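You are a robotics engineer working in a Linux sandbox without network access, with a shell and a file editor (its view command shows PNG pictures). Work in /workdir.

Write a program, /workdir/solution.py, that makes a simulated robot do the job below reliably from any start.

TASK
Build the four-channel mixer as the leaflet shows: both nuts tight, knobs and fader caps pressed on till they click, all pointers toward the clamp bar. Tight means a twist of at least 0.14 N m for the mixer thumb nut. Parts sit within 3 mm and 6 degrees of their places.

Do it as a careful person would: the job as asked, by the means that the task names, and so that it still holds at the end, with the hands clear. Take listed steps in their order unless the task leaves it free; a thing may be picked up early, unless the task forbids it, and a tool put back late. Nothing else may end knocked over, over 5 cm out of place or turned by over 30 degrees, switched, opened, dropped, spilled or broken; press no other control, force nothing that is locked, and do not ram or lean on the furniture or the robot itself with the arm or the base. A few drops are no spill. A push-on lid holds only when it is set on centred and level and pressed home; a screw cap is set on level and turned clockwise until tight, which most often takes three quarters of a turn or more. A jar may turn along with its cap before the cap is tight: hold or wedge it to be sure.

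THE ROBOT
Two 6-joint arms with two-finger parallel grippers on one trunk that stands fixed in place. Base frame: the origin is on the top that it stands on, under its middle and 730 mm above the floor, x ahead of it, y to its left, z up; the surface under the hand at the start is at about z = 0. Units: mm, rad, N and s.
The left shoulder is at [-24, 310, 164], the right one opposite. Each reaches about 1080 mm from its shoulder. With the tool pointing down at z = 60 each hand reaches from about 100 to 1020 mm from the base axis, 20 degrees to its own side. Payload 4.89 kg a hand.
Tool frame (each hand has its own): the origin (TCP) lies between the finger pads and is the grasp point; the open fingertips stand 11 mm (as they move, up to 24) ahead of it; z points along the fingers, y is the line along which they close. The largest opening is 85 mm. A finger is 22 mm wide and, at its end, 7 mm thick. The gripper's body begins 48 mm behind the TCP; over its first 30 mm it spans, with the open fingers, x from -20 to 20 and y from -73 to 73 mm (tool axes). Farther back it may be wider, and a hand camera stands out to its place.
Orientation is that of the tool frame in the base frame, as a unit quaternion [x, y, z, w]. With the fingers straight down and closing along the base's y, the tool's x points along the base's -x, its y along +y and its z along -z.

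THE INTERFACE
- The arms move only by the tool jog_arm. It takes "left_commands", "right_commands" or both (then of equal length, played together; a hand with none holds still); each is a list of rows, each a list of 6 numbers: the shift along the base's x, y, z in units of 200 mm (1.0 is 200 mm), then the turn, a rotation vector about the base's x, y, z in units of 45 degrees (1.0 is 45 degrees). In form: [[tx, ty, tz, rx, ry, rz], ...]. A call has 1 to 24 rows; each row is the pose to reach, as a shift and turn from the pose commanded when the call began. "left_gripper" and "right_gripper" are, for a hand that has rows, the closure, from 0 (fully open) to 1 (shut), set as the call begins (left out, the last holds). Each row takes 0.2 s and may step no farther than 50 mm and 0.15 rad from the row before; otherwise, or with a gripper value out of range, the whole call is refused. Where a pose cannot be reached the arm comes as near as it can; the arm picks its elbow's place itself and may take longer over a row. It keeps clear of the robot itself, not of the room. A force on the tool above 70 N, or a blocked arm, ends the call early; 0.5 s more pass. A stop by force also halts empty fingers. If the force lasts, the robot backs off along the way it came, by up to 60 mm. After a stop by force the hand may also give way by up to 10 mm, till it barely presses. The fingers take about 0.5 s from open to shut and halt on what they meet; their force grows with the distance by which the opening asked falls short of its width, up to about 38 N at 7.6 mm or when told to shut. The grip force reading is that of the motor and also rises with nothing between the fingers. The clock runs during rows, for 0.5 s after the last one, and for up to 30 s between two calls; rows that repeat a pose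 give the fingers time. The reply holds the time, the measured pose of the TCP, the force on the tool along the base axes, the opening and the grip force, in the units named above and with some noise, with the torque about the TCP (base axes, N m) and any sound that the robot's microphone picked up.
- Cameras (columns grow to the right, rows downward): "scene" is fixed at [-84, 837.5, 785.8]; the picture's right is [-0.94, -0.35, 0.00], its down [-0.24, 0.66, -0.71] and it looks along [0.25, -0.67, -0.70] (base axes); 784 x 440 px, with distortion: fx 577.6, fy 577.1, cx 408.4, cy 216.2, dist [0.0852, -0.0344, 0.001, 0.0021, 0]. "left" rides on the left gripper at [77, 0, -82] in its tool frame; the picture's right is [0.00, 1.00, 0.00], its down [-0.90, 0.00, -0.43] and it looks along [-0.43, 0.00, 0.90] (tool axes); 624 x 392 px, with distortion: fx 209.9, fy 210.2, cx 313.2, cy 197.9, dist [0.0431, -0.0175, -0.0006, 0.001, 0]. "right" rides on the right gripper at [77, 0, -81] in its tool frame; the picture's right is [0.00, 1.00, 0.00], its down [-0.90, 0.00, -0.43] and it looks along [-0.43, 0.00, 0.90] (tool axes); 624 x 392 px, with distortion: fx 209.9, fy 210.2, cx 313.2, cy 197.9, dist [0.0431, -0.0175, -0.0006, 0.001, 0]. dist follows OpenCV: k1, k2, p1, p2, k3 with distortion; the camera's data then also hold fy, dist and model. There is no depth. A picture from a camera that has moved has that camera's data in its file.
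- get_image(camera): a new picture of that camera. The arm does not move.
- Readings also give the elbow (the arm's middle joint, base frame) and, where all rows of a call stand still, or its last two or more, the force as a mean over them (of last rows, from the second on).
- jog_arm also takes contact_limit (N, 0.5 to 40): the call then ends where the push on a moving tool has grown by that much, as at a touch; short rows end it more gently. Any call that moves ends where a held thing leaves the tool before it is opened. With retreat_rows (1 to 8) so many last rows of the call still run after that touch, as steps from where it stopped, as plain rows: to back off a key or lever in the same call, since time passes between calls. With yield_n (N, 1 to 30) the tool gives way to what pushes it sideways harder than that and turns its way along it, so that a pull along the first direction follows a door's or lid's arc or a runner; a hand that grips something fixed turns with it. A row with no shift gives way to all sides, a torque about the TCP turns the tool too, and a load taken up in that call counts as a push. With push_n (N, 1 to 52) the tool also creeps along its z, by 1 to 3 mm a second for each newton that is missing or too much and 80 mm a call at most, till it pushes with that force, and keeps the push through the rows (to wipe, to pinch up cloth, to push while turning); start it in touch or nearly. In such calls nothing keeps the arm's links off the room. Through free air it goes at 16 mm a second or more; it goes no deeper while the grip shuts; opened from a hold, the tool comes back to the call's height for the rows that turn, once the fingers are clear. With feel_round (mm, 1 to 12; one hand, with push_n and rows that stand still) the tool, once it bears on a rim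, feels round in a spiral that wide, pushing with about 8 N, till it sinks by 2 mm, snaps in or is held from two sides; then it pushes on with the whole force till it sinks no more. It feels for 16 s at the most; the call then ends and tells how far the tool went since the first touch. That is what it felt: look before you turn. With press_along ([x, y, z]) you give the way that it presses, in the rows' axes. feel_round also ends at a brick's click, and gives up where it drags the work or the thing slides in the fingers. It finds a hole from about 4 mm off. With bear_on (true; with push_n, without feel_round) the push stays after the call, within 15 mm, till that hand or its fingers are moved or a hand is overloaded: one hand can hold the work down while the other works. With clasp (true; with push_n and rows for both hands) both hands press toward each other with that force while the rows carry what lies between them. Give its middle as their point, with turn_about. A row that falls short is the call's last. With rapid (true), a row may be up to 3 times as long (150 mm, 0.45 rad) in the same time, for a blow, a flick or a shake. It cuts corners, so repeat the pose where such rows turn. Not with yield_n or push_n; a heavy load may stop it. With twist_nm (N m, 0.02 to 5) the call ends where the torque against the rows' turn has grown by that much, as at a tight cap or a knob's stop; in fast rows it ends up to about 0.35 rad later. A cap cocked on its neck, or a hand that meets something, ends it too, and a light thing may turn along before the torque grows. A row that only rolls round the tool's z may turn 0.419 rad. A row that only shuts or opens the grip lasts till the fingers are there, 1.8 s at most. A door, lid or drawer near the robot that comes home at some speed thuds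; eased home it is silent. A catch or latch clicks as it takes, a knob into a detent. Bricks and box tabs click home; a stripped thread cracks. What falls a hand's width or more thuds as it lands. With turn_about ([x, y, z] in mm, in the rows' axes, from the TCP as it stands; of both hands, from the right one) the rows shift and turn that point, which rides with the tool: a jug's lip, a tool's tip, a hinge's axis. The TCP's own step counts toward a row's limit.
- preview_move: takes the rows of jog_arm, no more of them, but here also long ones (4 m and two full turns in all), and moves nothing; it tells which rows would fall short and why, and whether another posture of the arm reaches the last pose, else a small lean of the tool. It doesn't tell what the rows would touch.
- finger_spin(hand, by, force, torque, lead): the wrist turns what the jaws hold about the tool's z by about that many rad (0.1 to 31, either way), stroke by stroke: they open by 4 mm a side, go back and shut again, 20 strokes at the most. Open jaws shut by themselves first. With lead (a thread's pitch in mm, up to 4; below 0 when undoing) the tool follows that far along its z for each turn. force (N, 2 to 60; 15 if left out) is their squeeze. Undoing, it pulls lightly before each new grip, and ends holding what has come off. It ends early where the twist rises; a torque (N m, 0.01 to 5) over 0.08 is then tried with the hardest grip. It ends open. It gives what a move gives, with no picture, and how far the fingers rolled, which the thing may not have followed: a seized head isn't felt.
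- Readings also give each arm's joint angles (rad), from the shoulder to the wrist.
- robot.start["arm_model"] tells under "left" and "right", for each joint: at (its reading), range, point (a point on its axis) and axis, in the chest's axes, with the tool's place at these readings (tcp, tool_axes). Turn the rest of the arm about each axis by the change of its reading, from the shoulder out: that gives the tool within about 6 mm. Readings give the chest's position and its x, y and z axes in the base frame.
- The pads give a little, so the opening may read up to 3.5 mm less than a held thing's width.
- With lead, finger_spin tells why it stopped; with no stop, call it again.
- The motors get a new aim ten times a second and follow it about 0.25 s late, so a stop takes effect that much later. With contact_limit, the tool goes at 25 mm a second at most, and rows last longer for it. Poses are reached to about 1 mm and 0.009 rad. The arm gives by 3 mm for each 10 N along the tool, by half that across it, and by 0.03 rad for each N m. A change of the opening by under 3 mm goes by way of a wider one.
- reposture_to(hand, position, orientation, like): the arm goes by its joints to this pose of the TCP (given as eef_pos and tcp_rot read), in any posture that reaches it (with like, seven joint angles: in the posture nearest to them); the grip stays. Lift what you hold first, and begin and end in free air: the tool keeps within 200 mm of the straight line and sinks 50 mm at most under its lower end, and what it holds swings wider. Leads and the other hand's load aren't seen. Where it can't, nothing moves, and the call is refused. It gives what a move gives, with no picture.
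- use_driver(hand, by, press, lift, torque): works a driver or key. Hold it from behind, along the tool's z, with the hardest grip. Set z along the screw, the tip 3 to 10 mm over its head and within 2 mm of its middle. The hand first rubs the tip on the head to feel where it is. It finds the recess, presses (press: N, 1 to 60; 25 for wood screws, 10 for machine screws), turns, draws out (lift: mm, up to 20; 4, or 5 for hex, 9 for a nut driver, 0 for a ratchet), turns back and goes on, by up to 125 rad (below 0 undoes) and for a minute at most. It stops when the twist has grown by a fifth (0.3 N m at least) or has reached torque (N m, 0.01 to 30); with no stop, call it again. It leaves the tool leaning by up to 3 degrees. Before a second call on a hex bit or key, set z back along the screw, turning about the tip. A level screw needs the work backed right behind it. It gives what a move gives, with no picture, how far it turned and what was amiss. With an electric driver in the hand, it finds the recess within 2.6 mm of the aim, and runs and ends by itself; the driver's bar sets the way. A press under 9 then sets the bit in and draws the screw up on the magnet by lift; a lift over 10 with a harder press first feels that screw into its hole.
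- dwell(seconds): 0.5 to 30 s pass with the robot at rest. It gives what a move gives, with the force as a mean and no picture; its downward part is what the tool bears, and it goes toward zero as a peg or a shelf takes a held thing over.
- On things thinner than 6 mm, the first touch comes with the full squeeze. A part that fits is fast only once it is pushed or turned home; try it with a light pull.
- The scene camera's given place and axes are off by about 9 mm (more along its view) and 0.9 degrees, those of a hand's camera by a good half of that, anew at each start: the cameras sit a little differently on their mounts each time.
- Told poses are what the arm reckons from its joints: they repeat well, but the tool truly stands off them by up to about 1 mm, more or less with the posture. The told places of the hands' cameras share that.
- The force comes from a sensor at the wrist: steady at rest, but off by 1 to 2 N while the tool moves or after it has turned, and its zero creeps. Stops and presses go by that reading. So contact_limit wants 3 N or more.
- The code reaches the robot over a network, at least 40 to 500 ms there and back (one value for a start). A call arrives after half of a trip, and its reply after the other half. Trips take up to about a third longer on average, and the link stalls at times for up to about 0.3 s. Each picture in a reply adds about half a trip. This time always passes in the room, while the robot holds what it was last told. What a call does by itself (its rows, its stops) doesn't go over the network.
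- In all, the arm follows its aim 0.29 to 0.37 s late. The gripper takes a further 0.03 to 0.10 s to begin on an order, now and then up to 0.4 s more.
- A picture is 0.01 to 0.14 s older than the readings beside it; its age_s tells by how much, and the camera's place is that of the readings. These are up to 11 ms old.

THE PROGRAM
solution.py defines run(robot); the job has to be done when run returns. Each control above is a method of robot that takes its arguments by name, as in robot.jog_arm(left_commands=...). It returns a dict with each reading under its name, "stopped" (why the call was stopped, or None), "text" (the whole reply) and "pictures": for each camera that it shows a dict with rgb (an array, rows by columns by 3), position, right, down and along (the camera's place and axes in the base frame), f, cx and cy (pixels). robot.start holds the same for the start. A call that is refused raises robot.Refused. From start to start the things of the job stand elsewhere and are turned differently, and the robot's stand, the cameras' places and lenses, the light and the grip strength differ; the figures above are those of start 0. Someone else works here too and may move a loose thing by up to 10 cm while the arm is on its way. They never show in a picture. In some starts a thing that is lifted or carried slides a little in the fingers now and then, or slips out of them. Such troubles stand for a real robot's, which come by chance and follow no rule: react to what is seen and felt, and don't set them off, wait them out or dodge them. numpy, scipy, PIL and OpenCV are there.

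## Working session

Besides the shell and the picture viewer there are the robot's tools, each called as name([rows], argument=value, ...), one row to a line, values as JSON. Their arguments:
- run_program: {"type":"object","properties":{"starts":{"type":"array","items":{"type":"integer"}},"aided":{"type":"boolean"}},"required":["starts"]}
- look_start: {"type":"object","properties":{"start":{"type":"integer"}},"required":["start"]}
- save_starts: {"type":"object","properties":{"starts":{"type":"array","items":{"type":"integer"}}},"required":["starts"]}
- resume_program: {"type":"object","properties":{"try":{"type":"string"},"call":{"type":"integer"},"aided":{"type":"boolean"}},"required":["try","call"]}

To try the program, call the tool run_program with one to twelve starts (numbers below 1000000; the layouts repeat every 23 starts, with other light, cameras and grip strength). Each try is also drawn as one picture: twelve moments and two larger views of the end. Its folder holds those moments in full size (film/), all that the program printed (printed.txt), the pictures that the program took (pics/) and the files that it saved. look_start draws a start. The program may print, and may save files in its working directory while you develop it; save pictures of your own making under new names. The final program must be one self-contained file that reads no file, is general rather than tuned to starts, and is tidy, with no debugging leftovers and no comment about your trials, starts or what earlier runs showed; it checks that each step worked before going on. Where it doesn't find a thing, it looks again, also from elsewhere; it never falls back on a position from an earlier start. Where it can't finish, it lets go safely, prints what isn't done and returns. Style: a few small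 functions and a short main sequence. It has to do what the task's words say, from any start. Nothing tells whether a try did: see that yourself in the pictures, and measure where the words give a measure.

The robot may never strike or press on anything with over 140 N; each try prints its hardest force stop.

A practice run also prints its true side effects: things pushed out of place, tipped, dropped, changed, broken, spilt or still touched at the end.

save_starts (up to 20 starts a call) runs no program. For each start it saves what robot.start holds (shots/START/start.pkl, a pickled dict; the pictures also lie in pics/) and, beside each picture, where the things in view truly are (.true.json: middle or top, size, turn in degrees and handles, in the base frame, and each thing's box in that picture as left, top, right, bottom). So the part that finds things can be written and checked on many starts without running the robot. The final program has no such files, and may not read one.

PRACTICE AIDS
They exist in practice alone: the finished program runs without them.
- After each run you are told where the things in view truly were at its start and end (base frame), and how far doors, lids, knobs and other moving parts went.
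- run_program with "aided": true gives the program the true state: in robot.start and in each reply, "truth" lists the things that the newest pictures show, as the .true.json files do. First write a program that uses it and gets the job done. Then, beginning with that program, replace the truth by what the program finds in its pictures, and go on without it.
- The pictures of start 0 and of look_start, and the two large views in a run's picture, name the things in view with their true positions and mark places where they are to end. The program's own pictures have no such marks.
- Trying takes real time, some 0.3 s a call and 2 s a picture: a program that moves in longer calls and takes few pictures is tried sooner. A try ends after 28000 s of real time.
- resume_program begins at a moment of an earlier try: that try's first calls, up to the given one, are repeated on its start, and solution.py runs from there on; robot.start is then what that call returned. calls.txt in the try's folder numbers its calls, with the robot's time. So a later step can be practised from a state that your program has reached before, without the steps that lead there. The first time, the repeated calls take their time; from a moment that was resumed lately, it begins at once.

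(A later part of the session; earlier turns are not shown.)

```bash
cd /workdir; wc -l src/*.py; cat src/00_head.py src/10_geom.py src/20_shapes.py src/30_vision.py
```

```text
   17 src/00_head.py
   52 src/10_geom.py
  129 src/20_shapes.py
  192 src/30_vision.py
   84 src/40_arm.py
   62 src/50_kinds.py
  168 src/60_scene.py
  139 src/70_motion.py
  143 src/75_plan.py
  353 src/80_work.py
 1339 total
"""Builds the four-channel mixer: strips, clamp bar, nuts, knobs, fader caps.

Parts are found with the hand cameras by fitting the edges of simple solid models.
Poses are 4 x 4 matrices in the base frame; units are mm, rad and N.
"""
from collections import Counter, namedtuple
from contextlib import suppress
from copy import copy
from functools import cached_property, lru_cache
from itertools import chain, islice, product

import cv2
import numpy as np
from numpy import pi, radians
from numpy.linalg import inv, norm
from scipy.spatial.transform import Rotation


# ---------------------------------------------------------------- poses

def shift(x=0.0, y=0.0, z=0.0):
    pose = np.eye(4)
    pose[:3, 3] = x, y, z
    return pose


def turn(x=0.0, y=0.0, z=0.0):
    pose = np.eye(4)
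    pose[:3, :3] = cv2.Rodrigues(np.array([x, y, z], float))[0]
    return pose


def at(pose):
    return pose[..., :3, 3]


def rotvec(pose):
    return Rotation.from_matrix(pose[..., :3, :3]).as_rotvec()


def apply(poses, points):
    return points @ np.swapaxes(poses[..., :3, :3], -1, -2) + poses[..., None, :3, 3]


def unit(vectors):
    return vectors / (norm(vectors, axis=-1, keepdims=True) + 1e-9)


def dot(a, b):
    return np.einsum("...i,...i", a, b)


def wrap(angle):
    return (angle + pi) % (2 * pi) - pi


def tilt(pose):
    """Rotation vector that takes the vertical to the pose's z axis."""
    x, y, z = pose[:3, 2]
    return np.arctan2(np.hypot(x, y), z) * unit(np.array([-y, x, 0]))


def heading(pose):
    level = turn(*-tilt(pose)) @ pose
    return np.arctan2(level[1, 0], level[0, 0])


DOWN = turn(y=pi)


# ---------------------------------------------------------------- shapes

Block = namedtuple("Block", "centre half colour sides taper", defaults=(4, 1))  # an upright box or drum; if flat, a print


def box(x0, x1, y0, y1, z0, z1, colour=None):
    low, high = np.array([x0, y0, z0]), np.array([x1, y1, z1])
    return Block((low + high) / 2, abs(high - low) / 2, colour)


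def drum(x, y, radius, z0, z1, colour=None, sides=24, taper=1):
    return box(x - radius, x + radius, y - radius, y + radius, z0, z1, colour)._replace(sides=sides, taper=taper)


def distance(block, points):
    """Signed distance of points from a block."""
    local = points - block.centre
    over = abs(local) - block.half
    if block.sides > 4:
        over = np.stack([np.hypot(local[..., 0], local[..., 1]) - block.half[0], over[..., 2]], -1)
    return norm(np.maximum(over, 0), axis=-1) + np.minimum(over.max(-1), 0)


def outline(block):
    """Corners of a block's ground plan, anticlockwise, about its centre."""
    angles = (np.arange(block.sides) + 0.5) * 2 * pi / block.sides
    return np.c_[np.cos(angles), np.sin(angles), 0 * angles] * block.half * (2 ** 0.5 if block.sides == 4 else 1)


def block_edges(block):
    """Each edge as: start, end, the normals of its two faces, the way out of the block."""
    ring, up = outline(block), np.array([0, 0, 1.0])
    foot, top = block.centre - block.half * up + ring, block.centre + block.half * up + ring * block.taper
    walls = unit(np.cross(ring - np.roll(ring, 1, 0), up))
    for i, wall in enumerate(walls):
        if block.half[2] == 0:
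            facing = up if block.centre[2] > -4 else -up
            yield top[i - 1], top[i], facing, facing, wall
        else:
            yield top[i - 1], top[i], up, wall, wall + up
            yield foot[i - 1], foot[i], -up, wall, wall - up
            yield foot[i - 1], top[i - 1], walls[i - 1], wall, wall + walls[i - 1]


class Shape:
    """Blocks, and points along their edges for matching against pictures; no edge counts for more than the longest length."""

    def __init__(self, blocks, spacing, longest=np.inf):
        self.blocks = blocks
        self.solids = [b for b in blocks if b.half[2] > 0]
        self.corners = np.vstack([b.centre + outline(b) + [0, 0, s * b.half[2]] for b in self.solids for s in (-1, 1)])
        rows, weights = [], []
        for block in (b for b in blocks if b.colour):
            for a, b, *rest in block_edges(block):
                count = max(1, round(norm(b - a) / spacing))
                rows += [(a + (b - a) * (i + 0.5) / count, (b - a) / count, *rest, TINTS[block.colour]) for i in range(count)]
                weights += [min(1, longest / norm(b - a))] * count
        self.points, self.steps, self.face_a, self.face_b, self.outward, self.tints = np.array(rows).transpose(1, 0, 2)
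        bend = dot(self.face_a, self.face_b)
        self.smooth, self.printed = abs(bend - 0.85) < 0.14, bend > 0.99
        self.weights = np.array(weights) * (1 + self.printed)

    def showing(self, eyes):
        """Which edge points face these eyes, and which of them bound their block in the picture."""
        a, b = (eyes @ face.T > dot(face, self.points) for face in (self.face_a, self.face_b))
        return (a ^ b) | (a & ~self.smooth), (a ^ b) | self.printed


def hidden(solids, eye, points):
    """Which points lie behind one of the solids; a solid is a pose and blocks."""
    covered = np.zeros(len(points), bool)
    for pose, blocks in solids:
        local = apply(inv(pose), np.r_[[eye], points])
        rays = local[0] - local[1:] + 1e-9
        for block in blocks:
            start, half = local[1:] - block.centre, block.half * ((0.93, 0.93, 1) if block.sides > 4 else 1) - 0.1
            ends = np.stack([(-half - start) / rays, (half - start) / rays])
            enter, leave = ends.min(0), ends.max(0)
            if block.sides > 4:
                a, b = dot(rays[:, :2], rays[:, :2]), dot(rays[:, :2], start[:, :2])
                root = np.sqrt(np.maximum(b * b - a * (dot(start[:, :2], start[:, :2]) - half[0] ** 2), 0))
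                enter[:, :2], leave[:, :2] = ((-b - root) / a)[:, None], ((root - b) / a)[:, None]
            covered |= np.maximum(enter.max(1), 0) < np.minimum(leave.min(1), 1)
    return covered


# How each colour differs from what lies round it, as weights on the logarithms of red, green and blue.
TINTS = {"red": (1, -1, 0), "yellow": (0, 1, -1), "green": (-1, 1, 0), "blue": (-1, 0, 1), "brass": (0, 1, -1),
         "white": (0.4, 0.3, 0.3), "dark": (-0.4, -0.4, -0.2), "any": (0, 0, 0)}
CHANNELS = {"red": 57, "yellow": 19, "green": -19, "blue": -57}
STUDS = [(59, -96.3), (59, 96.3)]
SHAFTS, FADER, FACE = (32, -1), -36, 54
PITCH, THREAD = 0.8, 43  # of the studs: mm a turn, and rad that run a nut down with some to spare

# The case, from its middle at the height of the strips' faces; x points to the back.
CASE_FRAME = ([box(-74, 74, -77.5, 77.5, -45, -3)] + [box(-74, 74, s * 77.5, s * 111, -45, 0) for s in (-1, 1)]
              + [box(-73.5, -67.6, y - 16, y + 16, -3, -3, colour) for colour, y in CHANNELS.items()])
SLOTS = {colour: box(-52.4, 52.4, y - 15.5, y + 15.5, -3, -3, "dark") for colour, y in CHANNELS.items()}


def strip_blocks(colour):
    """A channel strip, from the middle of its face."""
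    return ([box(-67, 67, -18.5, 18.5, -3, 0, "any"), box(-52, 52, -15, 15, -34, -3, "any"), box(-65, -57, -7, 7, 0, 18, colour),
             box(-67, -53, -18.5, 18.5, 0, 0, colour), box(49.5, 67, -18.5, 18.5, 0, 0, colour), box(-51.5, -21, -1.4, 1.4, 0, 0, "dark"),
             box(FADER - 3, FADER + 3, -1, 1, 0, 9)]
            + [block for x in SHAFTS for block in (drum(x, 0, 8, 0, 0, colour, 16), drum(x, 0, 3, 0, 10))])


def knob_blocks(colour):
    return [drum(0, 0, 8, -8.5, 8.2, colour, taper=0.94), drum(0, 0, 3.3, -8.5, -8.5, "dark", 12),
            box(0.7, 7.5, -0.85, 0.85, 8.7, 8.7, "dark" if colour == "yellow" else "white")]


BAR_BLOCKS = [box(-7.85, 7.85, -110, 110, -5, 5, "any")] + [drum(0, y, 3.5, z, z, "dark", 12) for _, y in STUDS for z in (-5, 5)]
NUT_BLOCKS = [drum(0, 0, 10.9, -3, 7, "brass"), drum(0, 0, 5.5, -7, -3, "any")] + [drum(0, 0, 2.7, z, z, "dark", 12) for z in (-7, 7)]
CAP_BLOCKS = [box(-9.8, 9.8, -5.8, 5.8, -7, 7, "any"), box(-0.7, 0.7, -5.8, 5.8, 7, 7, "dark"), box(-3, 3, -1.2, 1.2, -7, -7, "dark")]
CASE_HULL = [box(-76, 76, -112, 112, -45, 0)] + [drum(x, y, 2.5, 0, 17) for x, y in STUDS]
SHUT_PADS = [box(-8.7, 8.7, s * 0.5, s * 6, -11.7, 24.3, "any") for s in (-1, 1)]

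# The workplace, in the bench frame: origin on the table under the board's middle, x toward the wall.
TABLE, BOARD = box(-350, 222, -600, 600, -40, 0), box(-101, 101, -400, 400, 0, 9, "any")
ROOM = [(shift(), [TABLE, BOARD, box(222, 400, -560, 900, -40, 2000), drum(190, -462, 16, 160, 2000),
                   box(-60, 400, 598, 900, -40, 2000), box(178, 222, 45, 478, 0, 300)]),
        (shift(111) @ turn(y=radians(13)), [box(0, 60, 45, 478, 0, 312)])]
# The robot's own fixed parts: the mast, its bracket and the arms' feet.
TRUNK = [(shift(), [drum(0, 0, 50, 0, 80), box(-110, 82, -24, 24, 80, 122), drum(60, 420, 76, 0, 100), drum(60, -420, 76, 0, 100)]),
         (shift(z=110) @ turn(y=-0.13), [drum(0, 0, 28, 0, 800)])]


# ---------------------------------------------------------------- vision

def nudge(change):
    return shift(*change[:3]) @ turn(*change[3:6])


# Where the hand cameras are said to sit in their tool frames.
CAMERAS = {side: shift(76.9, 0, z) @ turn(y=radians(-25.49)) @ turn(z=pi / 2) for side, z in (("left", -81.8), ("right", -81.0))}


class View:
    """One picture of a hand camera."""

    def __init__(self, picture, side, mount, gap):
        self.told = shift(*picture["position"])
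        self.told[:3, :3] = Rotation.from_matrix(np.c_[picture["right"], picture["down"], picture["along"]]).as_matrix()
        self.lens = np.array([[picture["f"], 0, picture["cx"]], [0, picture["fy"], picture["cy"]], [0, 0, 1]])
        self.distortion = np.array(picture["dist"], float)
        self.rgb = cv2.GaussianBlur(np.float32(picture["rgb"]), (0, 0), 0.6)
        self.logs = np.log(self.rgb + 8)
        dx, dy = self.slopes = [cv2.Scharr(self.logs, -1, k, 1 - k) / 32 for k in (1, 0)]
        xx, xy, yy = (cv2.GaussianBlur(dot(a, b), (0, 0), 1.3) for a, b in ((dx, dx), (dx, dy), (dy, dy)))
        self.grain = np.dstack([yy - xx, -2 * xy]) / (xx + yy + 0.006)[..., None]  # the edges' direction, as a doubled angle
        self.tool, self.gap, self.covers = self.told @ inv(CAMERAS[side]), gap, []
        self.correct(mount)

    def correct(self, mount):
        """Applies the camera's mounting error and masks the fingers."""
        self.pose = self.told @ mount
        self.free = np.ones(self.rgb.shape[:2], np.float32)
        for corners in finger_hulls(self.gap):
            cv2.fillConvexPoly(self.free, cv2.convexHull(np.int32(self.pixels(apply(inv(self.pose) @ self.tool, corners)))), 0)

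    def pixels(self, points):
        """Where points in the camera's frame show."""
        k1, k2, p1, p2, _ = self.distortion
        a, b = np.moveaxis(points[..., :2] / np.maximum(points[..., 2:], 1), -1, 0)
        r = np.minimum(a * a + b * b, 3.6)
        grow = 1 + k1 * r + k2 * r * r
        u, v = a * grow + 2 * p1 * a * b + p2 * (r + 2 * a * a), b * grow + p1 * (r + 2 * b * b) + 2 * p2 * a * b
        return np.stack([u * self.lens[0, 0] + self.lens[0, 2], v * self.lens[1, 1] + self.lens[1, 2]], -1)

    def rays(self, pixels):
        flat = cv2.undistortPoints(np.float64(pixels).reshape(-1, 1, 2), self.lens, self.distortion)[:, 0]
        return unit(np.c_[flat, np.ones(len(flat))] @ self.pose[:3, :3].T)

    def among(self, solids):
        """The same view, allowing for what these solids hide."""
        view = copy(self)
        view.covers = solids
        return view

    def shows(self, point):
        local = apply(inv(self.pose), point[None])
        inside = local[0, 2] > 0.5 * norm(local[0, :2]) and sample(self.free, self.pixels(local)[None])[0, 0] > 0.99
        return inside and not hidden(self.covers, at(self.pose), point[None])[0]

    def rate(self, shape, poses):
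        """Roughly, for many poses at once: the length of edge that the picture bears out, and the length in view."""
        relative = np.float32(inv(self.pose) @ poses)
        showing, bounding = shape.showing(at(inv(relative)))
        here, ahead = (self.pixels(apply(relative, np.float32(shape.points + s * shape.steps))) for s in (0, 1))
        u, v = np.moveaxis(ahead - here, -1, 0)
        length, grain = np.hypot(u, v) + 1e-6, sample(self.grain, here)
        normals = np.cross(shape.steps, shape.outward)
        sense = np.sign(at(inv(relative)) @ normals.T - dot(normals, shape.points))
        drop = sense * (u * dot(sample(self.slopes[1], here), shape.tints) - v * dot(sample(self.slopes[0], here), shape.tints)) / length
        borne = (grain[..., 0] * (u * u - v * v) + grain[..., 1] * 2 * u * v) / length
        borne *= np.where(bounding & shape.tints.any(1), np.clip(drop / 0.04, 0, 1), 1)
        weight = showing * sample(self.free, here) * shape.weights
        return (weight * borne).sum(1), (weight * length).sum(1)

    @cached_property
    def plan(self):
        """A 2 mm grid over the table, where it shows in the picture, and whether it does."""
        grid = np.dstack([*np.meshgrid(np.arange(-90, 600, 2.0), at(self.pose)[1] + np.arange(-400, 400, 2.0)), np.full((400, 345), 10)])
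        local = apply(inv(self.pose), grid)
        pixels = np.float32(self.pixels(local))
        return grid, pixels, (sample(self.free, pixels) > 0.99) & (local[..., 2] > 1)

    def spots(self, colour, size):
        """Strength and ray of each roundish patch of this colour and about this size on the table."""
        grid, pixels, seen = self.plan
        level = cv2.remap(likeness(self.logs, colour), pixels, None, cv2.INTER_LINEAR, borderMode=cv2.BORDER_REPLICATE)
        level = cv2.GaussianBlur(level, (0, 0), size / 5)
        xx, xy, yy = (cv2.Sobel(level, -1, 2 - k, k) for k in range(3))
        level = -((xx + yy) / 2 + np.hypot((xx - yy) / 2, xy)) * (size / 6) ** 2 * seen
        peaks = (level == cv2.dilate(level, np.ones((7, 7)))) & (level > 0.08)
        return zip(level[peaks], unit(grid[peaks] - at(self.pose)))

    def match(self, shape, relative, reach):
        """Pairs the visible edge points with the picture's edges within reach (pixels) across them."""
        pose = self.pose @ relative
        keep, bounding = shape.showing(at(inv(relative)))
        keep &= sample(self.free, self.pixels(apply(relative, shape.points))[None])[0] > 0.99
        keep[keep] = ~hidden([(pose, shape.solids)] + self.covers, at(self.pose), apply(pose, shape.points[keep]))
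        if keep.sum() < 4:
            return None
        points = shape.points[keep]
        here, ahead, outside = self.pixels(apply(relative, points + 0.1 * np.stack([0 * points, shape.steps[keep], shape.outward[keep]])))
        along = unit(ahead - here)
        across = along[:, ::-1] * [1, -1]
        across *= np.sign(dot(across, outside - here))[:, None]
        offsets = np.arange(-reach - 1.5, reach + 1.6, 0.5)
        line = here[:, None] + offsets[:, None] * across[:, None]
        left, middle, right = (sample(self.rgb, line + s * along[:, None]) for s in (-0.7, 0, 0.7))
        profile = (left + middle + right) / 3
        slope = norm(profile[:, 2:] - profile[:, :-2], axis=2)
        before, peak, after = slope[:, 1:-3], slope[:, 2:-2], slope[:, 3:-1]
        tints = (shape.tints * bounding[:, None])[keep][:, None]
        drop = dot(np.log((profile[:, :-6] + 8) / (profile[:, 6:] + 8)), tints) - 0.04 * tints.any(2)
        askew = norm(right - left, axis=2)[:, 3:-3]
        strength = peak ** 2 / (peak ** 2 + askew ** 2 + (2 + 0.025 * norm(profile[:, 3:-3], axis=2)) ** 2)
        strength *= (peak > before) & (peak >= after) & (drop >= 0)
        pick = np.arange(len(points)), (strength * np.exp(-(offsets[3:-3] / reach) ** 2)).argmax(1)
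        offset = (offsets[3:-3] + np.clip(0.25 * (after - before) / (abs(2 * peak - before - after) + 1e-6), -0.25, 0.25))[pick]
        return Match(points, here + offset[:, None] * across, across, strength[pick], 10 * norm(ahead - here, axis=1) * shape.weights[keep], offset)


Match = namedtuple("Match", "points found across strength length offset")


def sample(image, pixels):
    return cv2.remap(image, np.float32(pixels), None, cv2.INTER_LINEAR)


def likeness(logs, colour):
    """How well logarithmic colours pass for the named one."""
    r, g, b = np.moveaxis(logs, -1, 0)
    if colour in ("white", "dark"):
        return np.minimum(r, b) if colour == "white" else -g
    lead = {"red": r - np.maximum(g, b) - abs(g - b) - 0.2, "green": g - np.maximum(r, b) - 0.05, "blue": b - np.maximum(r, g) - 0.1}
    return np.maximum(lead.get(colour, np.minimum(r, g) - b - 0.15), 0)


def adjust(terms, spread, reaches, change=None):
    """The change, expected within spread, that lays shapes on the pictures' edges.

    Each term is a view, a shape and a function of the view and the change that gives the shape's pose in the camera's frame.
    """
    spread = np.array(spread, float)
    change = np.zeros(len(spread)) if change is None else change
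    for reach in reaches:
        pairs = [(view, match, place) for view, shape, place in terms if (match := view.match(shape, place(view, change), reach))]
        if not pairs:
            break

        def misses(trial):
            return np.concatenate([dot(m.found - v.pixels(apply(place(v, trial), m.points)), m.across) for v, m, place in pairs])

        miss, step = misses(change), 0 * change
        slopes = np.array([miss - misses(change + small) for small in np.eye(len(change)) * 1e-4]).T / 1e-4
        trust = np.concatenate([m.strength * np.minimum(m.length, 3) for _, m, _ in pairs])
        for scale in (reach, reach / 2, reach / 4):
            weighted = slopes.T * trust / (1 + ((miss - slopes @ step) / scale) ** 2)
            step = np.linalg.solve(weighted @ slopes + np.diag(spread ** -2), weighted @ miss - change / spread ** 2)
        change = change + step
    return change


def agreement(shape, pose, views):
    """The share of the shape's visible edges that the pictures show, and their length in pixels."""
    matches = [match for view in views if (match := view.match(shape, inv(view.pose) @ pose, 2))]
    length = sum(m.length.sum() for m in matches)
    return sum((m.length * m.strength * np.exp(-(m.offset / 1.3) ** 2)).sum() for m in matches) / (length + 20), length



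def rating(shape, poses, views):
    borne, length = np.sum([view.rate(shape, poses) for view in views], 0)
    return borne / (length + 0.5 * length.max() + 20)


def climb(shape, pose, views, spread, axes=np.eye(4)):
    """Random search near a pose, within spread along and about the axes, for one that the pictures bear out better."""
    random = np.random.default_rng(0)
    for scale in (1, 0.7, 0.5, 0.3):
        changes = (random.normal(size=(40 * np.count_nonzero(spread), 6)) * spread * scale).reshape(-1, 2, 3) @ axes[:3, :3].T
        poses = np.repeat(pose[None], len(changes) + 1, 0)
        poses[1:, :3, 3] += changes[:, 0]
        poses[1:, :3, :3] = Rotation.from_rotvec(changes[:, 1]).as_matrix() @ pose[:3, :3]
        pose = poses[rating(shape, poses, views).argmax()]
    return pose


def fit(shape, pose, views, spread, axes=np.eye(4)):
    """The pose near the given one, within spread along and about the axes, that matches the pictures."""
    centred = shift(*at(pose) - at(axes)) @ axes
    rest = inv(centred) @ pose
    terms = [(view, shape, lambda v, change: inv(v.pose) @ centred @ nudge(change) @ rest) for view in views]
    return centred @ nudge(adjust(terms, np.add(spread, 1e-4), (4, 3, 2, 2))) @ rest
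```

```bash
cd /workdir; cat src/40_arm.py src/50_kinds.py src/60_scene.py
```

```text
# ---------------------------------------------------------------- arm geometry

UPPER_ARM, FOREARM, SHOULDER_OFFSET, WRIST_OFFSET, WRIST_LINK, HAND = 425, 392, 138, 134, 100, 242


def tip_reach(gap):
    """How far the fingertips stand ahead of the TCP at this opening."""
    return 11 + 57.15 * (np.sqrt(1 - (gap / 114.3 - 0.088) ** 2) - 0.755)


def finger_points(gap):
    """Points on the fingers' surfaces, as balls (x, y, z, radius) in the tool frame."""
    tip = tip_reach(gap)
    return np.array([(x, side * (gap / 2 + out), tip - back, 0) for side in (-1, 1) for x in (-11, -4, 4, 11)
                     for out, back in ((0, 0), (7, 0), (10, 10), (13, 20), (15, 32))])


def finger_hulls(gap):
    """Corner points of the pads and of the finger links, which hide what is behind them from the hand's camera."""
    tip, inner = tip_reach(gap), gap / 2
    pad = [(11.5, inner - 0.5, tip + 1), (11.5, inner + 9, tip + 1), (11.5, inner - 0.5, tip - 40), (11.5, inner + 15, tip - 25)]
    link = [(21, inner + 1, tip - 38), (21, inner + 15, tip - 37), (15, inner + 32, tip - 45), (12, 72, -62), (21, 6, -62)]
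    return [np.array([(a * x, side * y, z) for x, y, z in part for a in (-1, 1)]) for part in (pad, link) for side in (-1, 1)]


def hand_balls(gap):
    """Balls round the finger links, the gripper's body and the camera."""
    tip = tip_reach(gap)
    half = [(gap / 2 + 10, tip - 46, 14), (gap / 2 + 21, tip - 53, 12), (gap / 4 + 36, tip / 2 - 64, 16), (50, -72, 18), (14, -80, 30)]
    body = [(0, 0, -z, 40) for z in (110, 140, 170)] + [(0, 0, -z, 44) for z in (205, 240, 260)]
    return np.array([(0, s * y, z, r) for y, z, r in half for s in (-1, 1)] + body + [(84, 0, -95, 27), (52, 0, -108, 16)])


def posture(foot, poses):
    """For each tool pose: balls round the arm's near links, round its wrist, and whether the joints allow it."""
    side, up, axis = -np.sign(foot[1]), np.array([0, 0, 1.0]), poses[:, :3, 2]
    wrist = at(poses) - HAND * axis - foot
    span = np.hypot(wrist[:, 0], wrist[:, 1])
    azimuth = np.arctan2(wrist[:, 1], wrist[:, 0]) - side * np.arcsin(np.minimum(WRIST_OFFSET / span, 1))
    ahead = np.c_[np.cos(azimuth), np.sin(azimuth), 0 * azimuth]
    left = np.cross(up, ahead)
    link, inward = unit(np.cross(axis, left)), side * left
    joint = wrist - WRIST_LINK * link - WRIST_OFFSET * inward
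    length = norm(joint, axis=1)
    bend = np.arccos(np.clip((UPPER_ARM ** 2 + length ** 2 - FOREARM ** 2) / (2 * UPPER_ARM * length), -1, 1))
    rise = np.arctan2(joint[:, 2], dot(joint, ahead)) + bend
    elbow = UPPER_ARM * (np.cos(rise)[:, None] * ahead + np.sin(rise)[:, None] * up)
    roll = np.arccos(np.clip(-dot(poses[:, :3, 0], link), -1, 1))
    allowed = (span > WRIST_OFFSET + 40) & (length > 160) & (length < 790) & (roll < radians(168)) & (abs(dot(axis, left)) < 0.92)

    def chain(a, b, radius, count):
        return [np.c_[foot + a + (b - a) * f, np.full(len(poses), radius)] for f in np.linspace(0, 1, count)]

    out = SHOULDER_OFFSET * inward
    near = chain(0 * out, out, 64, 4) + chain(out, elbow + out, 54, 9) + chain(elbow + out, elbow, 62, 3) + chain(elbow, 0.8 * joint + 0.2 * elbow, 44, 6)
    far = chain(joint, wrist - WRIST_LINK * link, 47, 4) + chain(wrist - 1.15 * WRIST_LINK * link, wrist - 50 * link, 45, 2)
    return np.stack(near, 1), np.stack(far, 1), allowed


def carried(poses, balls):
    return np.concatenate([apply(poses, balls[:, :3]), np.broadcast_to(balls[:, 3:], (len(poses), len(balls), 1))], 2)


def room_between(a, b):
    """Least gap between two sets of balls, per pose."""
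    squared = dot(a[..., :3], a[..., :3])[:, :, None] + dot(b[..., :3], b[..., :3])[:, None] - 2 * a[..., :3] @ np.swapaxes(b[..., :3], 1, 2)
    return (np.sqrt(abs(squared)) - a[:, :, None, 3] - b[:, None, :, 3]).min((1, 2))


def room_around(balls, solids):
    """Least gap between balls and solids, per pose, up to 50 mm."""
    least = np.full(len(balls), 50.0)
    for pose, blocks in solids if len(balls) else []:
        local = apply(inv(pose), balls[..., :3])
        low, high = (local - balls[..., 3:]).min((0, 1)), (local + balls[..., 3:]).max((0, 1))
        for block in blocks:
            if (np.maximum(low - block.centre, block.centre - high) - block.half).max() < 50:
                least = np.minimum(least, (distance(block, local) - balls[..., 3]).min(1))
    return least


def as_balls(points, radius=0):
    return np.c_[points, np.full(len(points), radius)]


# ---------------------------------------------------------------- the parts

# A place to grip a part: the fingers close along the frame's y, and their tips go by depth past its origin.
# Handles that cost nothing serve for building the part in.
Handle = namedtuple("Handle", "frame width depth cost")
# A way to lie: the turns that it allows, how freely a pose is fitted, and by how much it must beat lying upright.
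Rest = namedtuple("Rest", "turns spread handicap")
Step = namedtuple("Step", "kind place")


class Kind:
    """A sort of part. Anchors are its patches of colour; from rise above its place it is lowered, and let go at drop."""

    def __init__(self, name, blocks, anchors, tipped, leaning, handles, rise, drop=0, symmetry=1):
        self.name, self.anchors, self.handles, self.rise, self.drop = name, np.array(anchors, float), handles, rise, drop
        self.radius, self.round = max(blocks[0].half), blocks[0].sides > 4
        self.shape, self.sketch = Shape(blocks, 1 + self.radius / 60, 45), Shape(blocks, 2.5 + self.radius / 14, 45)
        self.balls = as_balls(self.sketch.points[~self.sketch.printed][::1 + 3 * self.round])
        self.twins = spins(symmetry)
        self.level = np.array([2.5, 2.5, 0, 0, 0, 2.5 / self.radius])
        free = self.level + np.r_[0, 0, 2.5, [min(0.2, 400 / self.radius ** 2)] * 2, 0]
        self.rests = [Rest(np.array([yaw @ attitude for attitude in group for yaw in spins(int(16 + self.radius))]), spread, handicap)
                      for groups, spread, handicap in (([[np.eye(4)]], self.level, 0), (tipped, self.level, 0.03), (leaning, free, 0.05))
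                      for group in groups]


def spins(count, phase=0.0):
    return [turn(z=2 * pi * (k + phase) / count) for k in range(count)]


def rolled(*angles, faces=(np.eye(4),)):
    return [turn(x=angle) @ face for angle in angles for face in faces]


QUARTER, KNOB_FLATS = turn(z=pi / 2), spins(8, 0.5)
STRIPS = {colour: Kind(f"{colour} strip", strip_blocks(colour), [(32, 0, 0), (-1, 0, 0), (-61, 0, 9)],
                       tipped=[rolled(1.46, -1.46)], leaning=[rolled(0.1, -0.1, faces=[QUARTER]), rolled(0.33, -0.33)],
                       handles=[Handle(shift(x), 37, 5.5, abs(x) / 25) for x in (0, -20, 20, -40, 40)]
                       + [Handle(shift(-61, 0, 9) @ QUARTER, 8, 2, 3), Handle(shift(-18, 0, -17) @ turn(x=pi / 2), 34, 4, 3)],
                       rise=43, drop=6) for colour in CHANNELS}
BAR = Kind("clamp bar", BAR_BLOCKS, [(0, 96.3, 5)], tipped=[], leaning=[rolled(0.06, -0.06)],
           handles=[Handle(shift(y=y) @ QUARTER, 16, 2.5, abs(y) / 25) for y in (0, -25, 25, -50, 50)], rise=28, symmetry=2)
NUT = Kind("thumb nut", NUT_BLOCKS, [(0, 0, 2)], tipped=[rolled(pi / 2, faces=spins(12)[:6]), rolled(pi)], leaning=[rolled(0.3), rolled(0.8)],
           handles=[Handle(flat, 21.3, 3, 0) for flat in spins(12)[:6]] + [Handle(turn(x=pi / 2), 14, 4, 1)], rise=19, symmetry=12)
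KNOBS = {colour: Kind(f"{colour} knob", knob_blocks(colour), [(0, 0, 0)],
                      tipped=[rolled(pi / 2, faces=KNOB_FLATS), rolled(pi)], leaning=[rolled(0.6, faces=KNOB_FLATS)],
                      handles=[Handle(flat, 15.2, 2, 0) for flat in KNOB_FLATS[:4]] + [Handle(KNOB_FLATS[0] @ turn(x=pi / 2), 17, 3, 1)],
                      rise=20) for colour in CHANNELS}
CAP = Kind("fader cap", CAP_BLOCKS, [(0, 0, 7), (0, 6, 0), (0, -6, 0)],
           tipped=[rolled(pi / 2, -pi / 2), rolled(pi / 2, faces=[QUARTER]), rolled(pi)], leaning=[rolled(0.6) + rolled(0.45, faces=[QUARTER])],
           handles=[Handle(np.eye(4), 12, 2, 0), Handle(QUARTER, 20, 2, 0.3), Handle(turn(x=pi / 2), 14, 2, 1)], rise=19, symmetry=2)

# The leaflet's steps, with each part's place in the case's frame.
STEPS = ([Step(STRIPS[colour], shift(0, y)) for colour, y in CHANNELS.items()] + [Step(BAR, shift(59, 0, 5))]
         + [Step(NUT, shift(x, y, 17)) for x, y in STUDS]
         + [Step(KNOBS[colour], shift(x, y, 9)) for colour, y in CHANNELS.items() for x in SHAFTS]
         + [Step(CAP, shift(FADER, y, 8)) for y in CHANNELS.values()])
# The patches that give parts away: colour, size, and the kinds that have them.
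CLUES = ([(colour, 16, [STRIPS[colour], KNOBS[colour]] + [NUT] * (colour == "yellow")) for colour in sorted(CHANNELS)]
         + [("dark", 6, [BAR]), ("white", 16, [CAP])])


# ---------------------------------------------------------------- finding the parts

SURE, LIKELY, GONE = 0.55, 0.35, 0.22  # shares of a part's edges that the pictures show
CLOSE = 230  # range of a close view


def on_ray(view, ray, heights):
    return at(view.pose) + np.outer(np.subtract(heights, at(view.pose)[2]), ray / ray[2])


class Part:
    """A loose part, with the views that show it where it lies."""

    def __init__(self, kind, pose, rest=None, views=(), score=1.0):
        self.kind, self.pose, self.rest, self.views, self.score = kind, pose, rest or kind.rests[0], list(views), score
        self.studied = False

    def refined(self):
        """The part as it fits its views best, whichever way it is turned."""
        kind, rest, views = self.kind, self.rest, self.views
        poses = np.r_[[self.pose], shift(*at(self.pose)) @ rest.turns]
        pose = fit(kind.shape, poses[rating(kind.sketch, poses, views).argmax()], views, rest.spread)
        return Part(kind, pose, rest, views, agreement(kind.shape, pose, views)[0] - rest.handicap)

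    @property
    def solid(self):
        return self.pose, self.kind.shape.solids


class Scene:
    """What is known of the workplace."""

    def __init__(self):
        self.bench = self.case = None
        self.loose, self.built = [], []

    def fixtures(self):
        return TRUNK + ([] if self.bench is None else [(self.bench @ pose, blocks) for pose, blocks in ROOM] + [(self.case, CASE_HULL)])

    def things(self, but=None, near=None):
        parts = self.loose + [Part(step.kind, self.case @ step.place) for step in self.built]
        return [p.solid for p in parts if p is not but and (near is None or norm(at(p.pose) - near) < 90 + p.kind.radius)]

    def solids(self, but=None, near=None):
        return self.fixtures() + self.things(but, near)

    def floor(self, points):
        """Height of the table, the board or the case under each point."""
        height = np.full(points.shape[:-1], -999.0)
        for pose, block in ((self.bench, TABLE), (self.bench, BOARD), (self.case, CASE_HULL[0])):
            over = (abs(apply(inv(pose), points) - block.centre) < block.half)[..., :2].all(-1)
            height[over] = at(pose)[2] + block.centre[2] + block.half[2]
        return height

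    def uneven(self, kind, poses, beyond):
        """For each pose of a part: whether the ground steps under it or so far beyond it."""
        return np.ptp(self.floor(apply(poses, kind.shape.corners + beyond * unit(kind.shape.corners))), axis=1) > 1

    def assembly(self, spacing=3):
        """The case with what has been built into it."""
        slots = [slot for colour, slot in SLOTS.items() if all(step.kind is not STRIPS[colour] for step in self.built)]
        parts = [block._replace(centre=block.centre + at(step.place)) for step in self.built for block in step.kind.shape.blocks]
        return Shape(CASE_FRAME + slots + parts, spacing)

    def follow_case(self, view, held=()):
        """Measures anew where the case stands; tells whether the view shows it."""
        shape, views, spread = self.assembly(), [view.among(list(held))], np.array([3, 3, 0, 0, 0, 0.03])
        case = fit(shape, self.case, views, spread)
        if agreement(shape, case, views)[0] < SURE:
            case = fit(shape, climb(self.assembly(10), case, views, 3 * spread), views, spread)
        if agreement(shape, case, views)[0] < LIKELY:
            return False
        self.case = case
        return True

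    def guesses(self, kind, rest, view, ray):
        """Poses that rest in this way, leaning only where the ground steps, and have a patch of colour about on the ray."""
        random = np.random.default_rng(0)
        poses = np.repeat(rest.turns, max(len(kind.anchors), 200 // len(rest.turns)), 0)
        anchors = apply(poses, kind.anchors)[np.arange(len(poses)), np.arange(len(poses)) % len(kind.anchors)]
        corners = apply(poses, kind.shape.corners)
        lowest = corners[..., 2:] < corners[..., 2:].min(1, keepdims=True) + 0.5
        feet, kept = (corners * lowest).sum(1) / lowest.sum(1), []
        for ground in (0, 9, FACE):
            poses[:, :3, 3] = on_ray(view, ray, ground + (anchors - feet)[:, 2]) - anchors
            poses[:, :2, 3] += random.normal(0, 16 / kind.radius, (len(poses), 2))
            kept.append(poses[abs(self.floor(at(poses) + feet) - ground) < 3])
        poses = np.concatenate(kept)
        return poses[self.uneven(kind, poses, 4) | (at(poses)[:, 2] > FACE)] if rest.spread[3] else poses

    def explain(self, kinds, view, ray, views):
        """The part that best accounts for a patch of colour on this ray."""
        solids, options, parts = self.solids(near=on_ray(view, ray, [20])[0]), [], []
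        for kind in kinds:
            for rest in kind.rests:
                poses = self.guesses(kind, rest, view, ray)
                poses = poses[room_around(as_balls(at(poses), 3)[:, None], solids) > 0]
                if len(poses):
                    poses = poses[np.argsort(-rating(kind.sketch, poses, [view]))[:40]]
                    seen = self.witnesses(views, at(poses[0])) or [view]
                    ratings = rating(kind.sketch, poses, seen)
                    options.append((ratings.max() - rest.handicap / 2, kind, rest, poses[ratings.argmax()], seen))
        for _, kind, rest, pose, seen in sorted(options, key=lambda option: -option[0])[:5]:
            parts.append(Part(kind, climb(kind.sketch, pose, seen, rest.spread), rest, seen).refined())
        return max(parts, key=lambda part: part.score, default=None)

    def witnesses(self, views, point):
        """The three nearest views that show a point."""
        views = sorted(views, key=lambda view: norm(at(view.pose) - point))
        clear = (view for view in views if view.among(self.solids(near=point)).shows(point + [0, 0, 5]))
        return [view.among([(self.case, CASE_HULL[:1])] + self.things(near=point)) for view in islice(clear, 3)]

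    def missing(self):
        return Counter(step.kind for step in STEPS) - Counter(item.kind for item in self.built + self.loose)

    def admit(self, part):
        if self.missing()[part.kind] and room_around(as_balls([at(part.pose)], 5)[None], self.things())[0] > 0:
            self.loose.append(part)

    def leads(self, views, colour, size):
        """Views and rays of the patches worth a closer look: strong ones first, those on the case last."""
        found = []
        for view in views:
            for strength, ray in view.spots(colour, size):
                high, low = on_ray(view, ray, [FACE + 8, 20])
                if self.floor(high[None])[0] > 10:
                    found.append((strength - 9, view, ray))
                elif self.floor(low[None])[0] > -10 and not hidden(self.fixtures(), at(view.pose), low[None])[0]:
                    found.append((strength, view, ray))
        return [lead[1:] for lead in sorted(found, key=lambda lead: -lead[0]) if lead[0] > 0 or self.built]

    def search(self, views, enough=LIKELY):
        """Looks in these views for the parts whose places aren't known."""
        for colour, size, kinds in CLUES:
            doubtful = []
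            for view, ray in self.leads(views, colour, size) if self.missing().keys() & set(kinds) else []:
                taken = [part.solid for part in self.loose] + [part.solid for part in doubtful if part.score > 0.45]
                if len(doubtful) > 20 or not self.missing().keys() & set(kinds):
                    break
                if room_around(as_balls(on_ray(view, ray, np.arange(0, 80, 3)), 3)[None], taken)[0] > 0:
                    if part := self.explain(kinds, view, ray, views):
                        (self.admit if part.score > SURE else doubtful.append)(part)
            for part in sorted(doubtful, key=lambda part: -part.score):
                if part.score > enough + 0.1 * (at(part.pose)[2] > FACE):
                    self.admit(part)

    def still_there(self, part, view):
        """How well a new view shows a part where it was; 1 if it doesn't show that place closely."""
        view, shape = view.among(self.solids(part, at(part.pose))), part.kind.shape
        if norm(at(view.pose) - at(part.pose)) > CLOSE + 30 or not view.shows(at(part.pose) + [0, 0, 5]):
            return 1
        return agreement(shape, fit(shape, part.pose, [view], part.kind.level), [view])[0]

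    def review(self, view, part):
        """Checks the parts in a close view and measures the given one anew; gives it, or None if it is gone."""
        self.loose.remove(part)
        views = [view] + (part.views if self.still_there(part, view) > GONE else [])
        self.loose = [other for other in self.loose if self.still_there(other, view) > GONE]
        same = Part(part.kind, part.pose, part.rest, self.witnesses(views, at(part.pose)) or [view]).refined()
        found = self.explain([part.kind], view, unit(apply(part.pose, part.kind.anchors)[0] - at(view.pose)), views)
        found = found if found and found.score > same.score + 0.02 else same
        if found.score > LIKELY:
            found.studied = part.studied and len(views) > 1
            self.admit(found)
        self.search([view], 0.45)
        return found if found in self.loose else None
```

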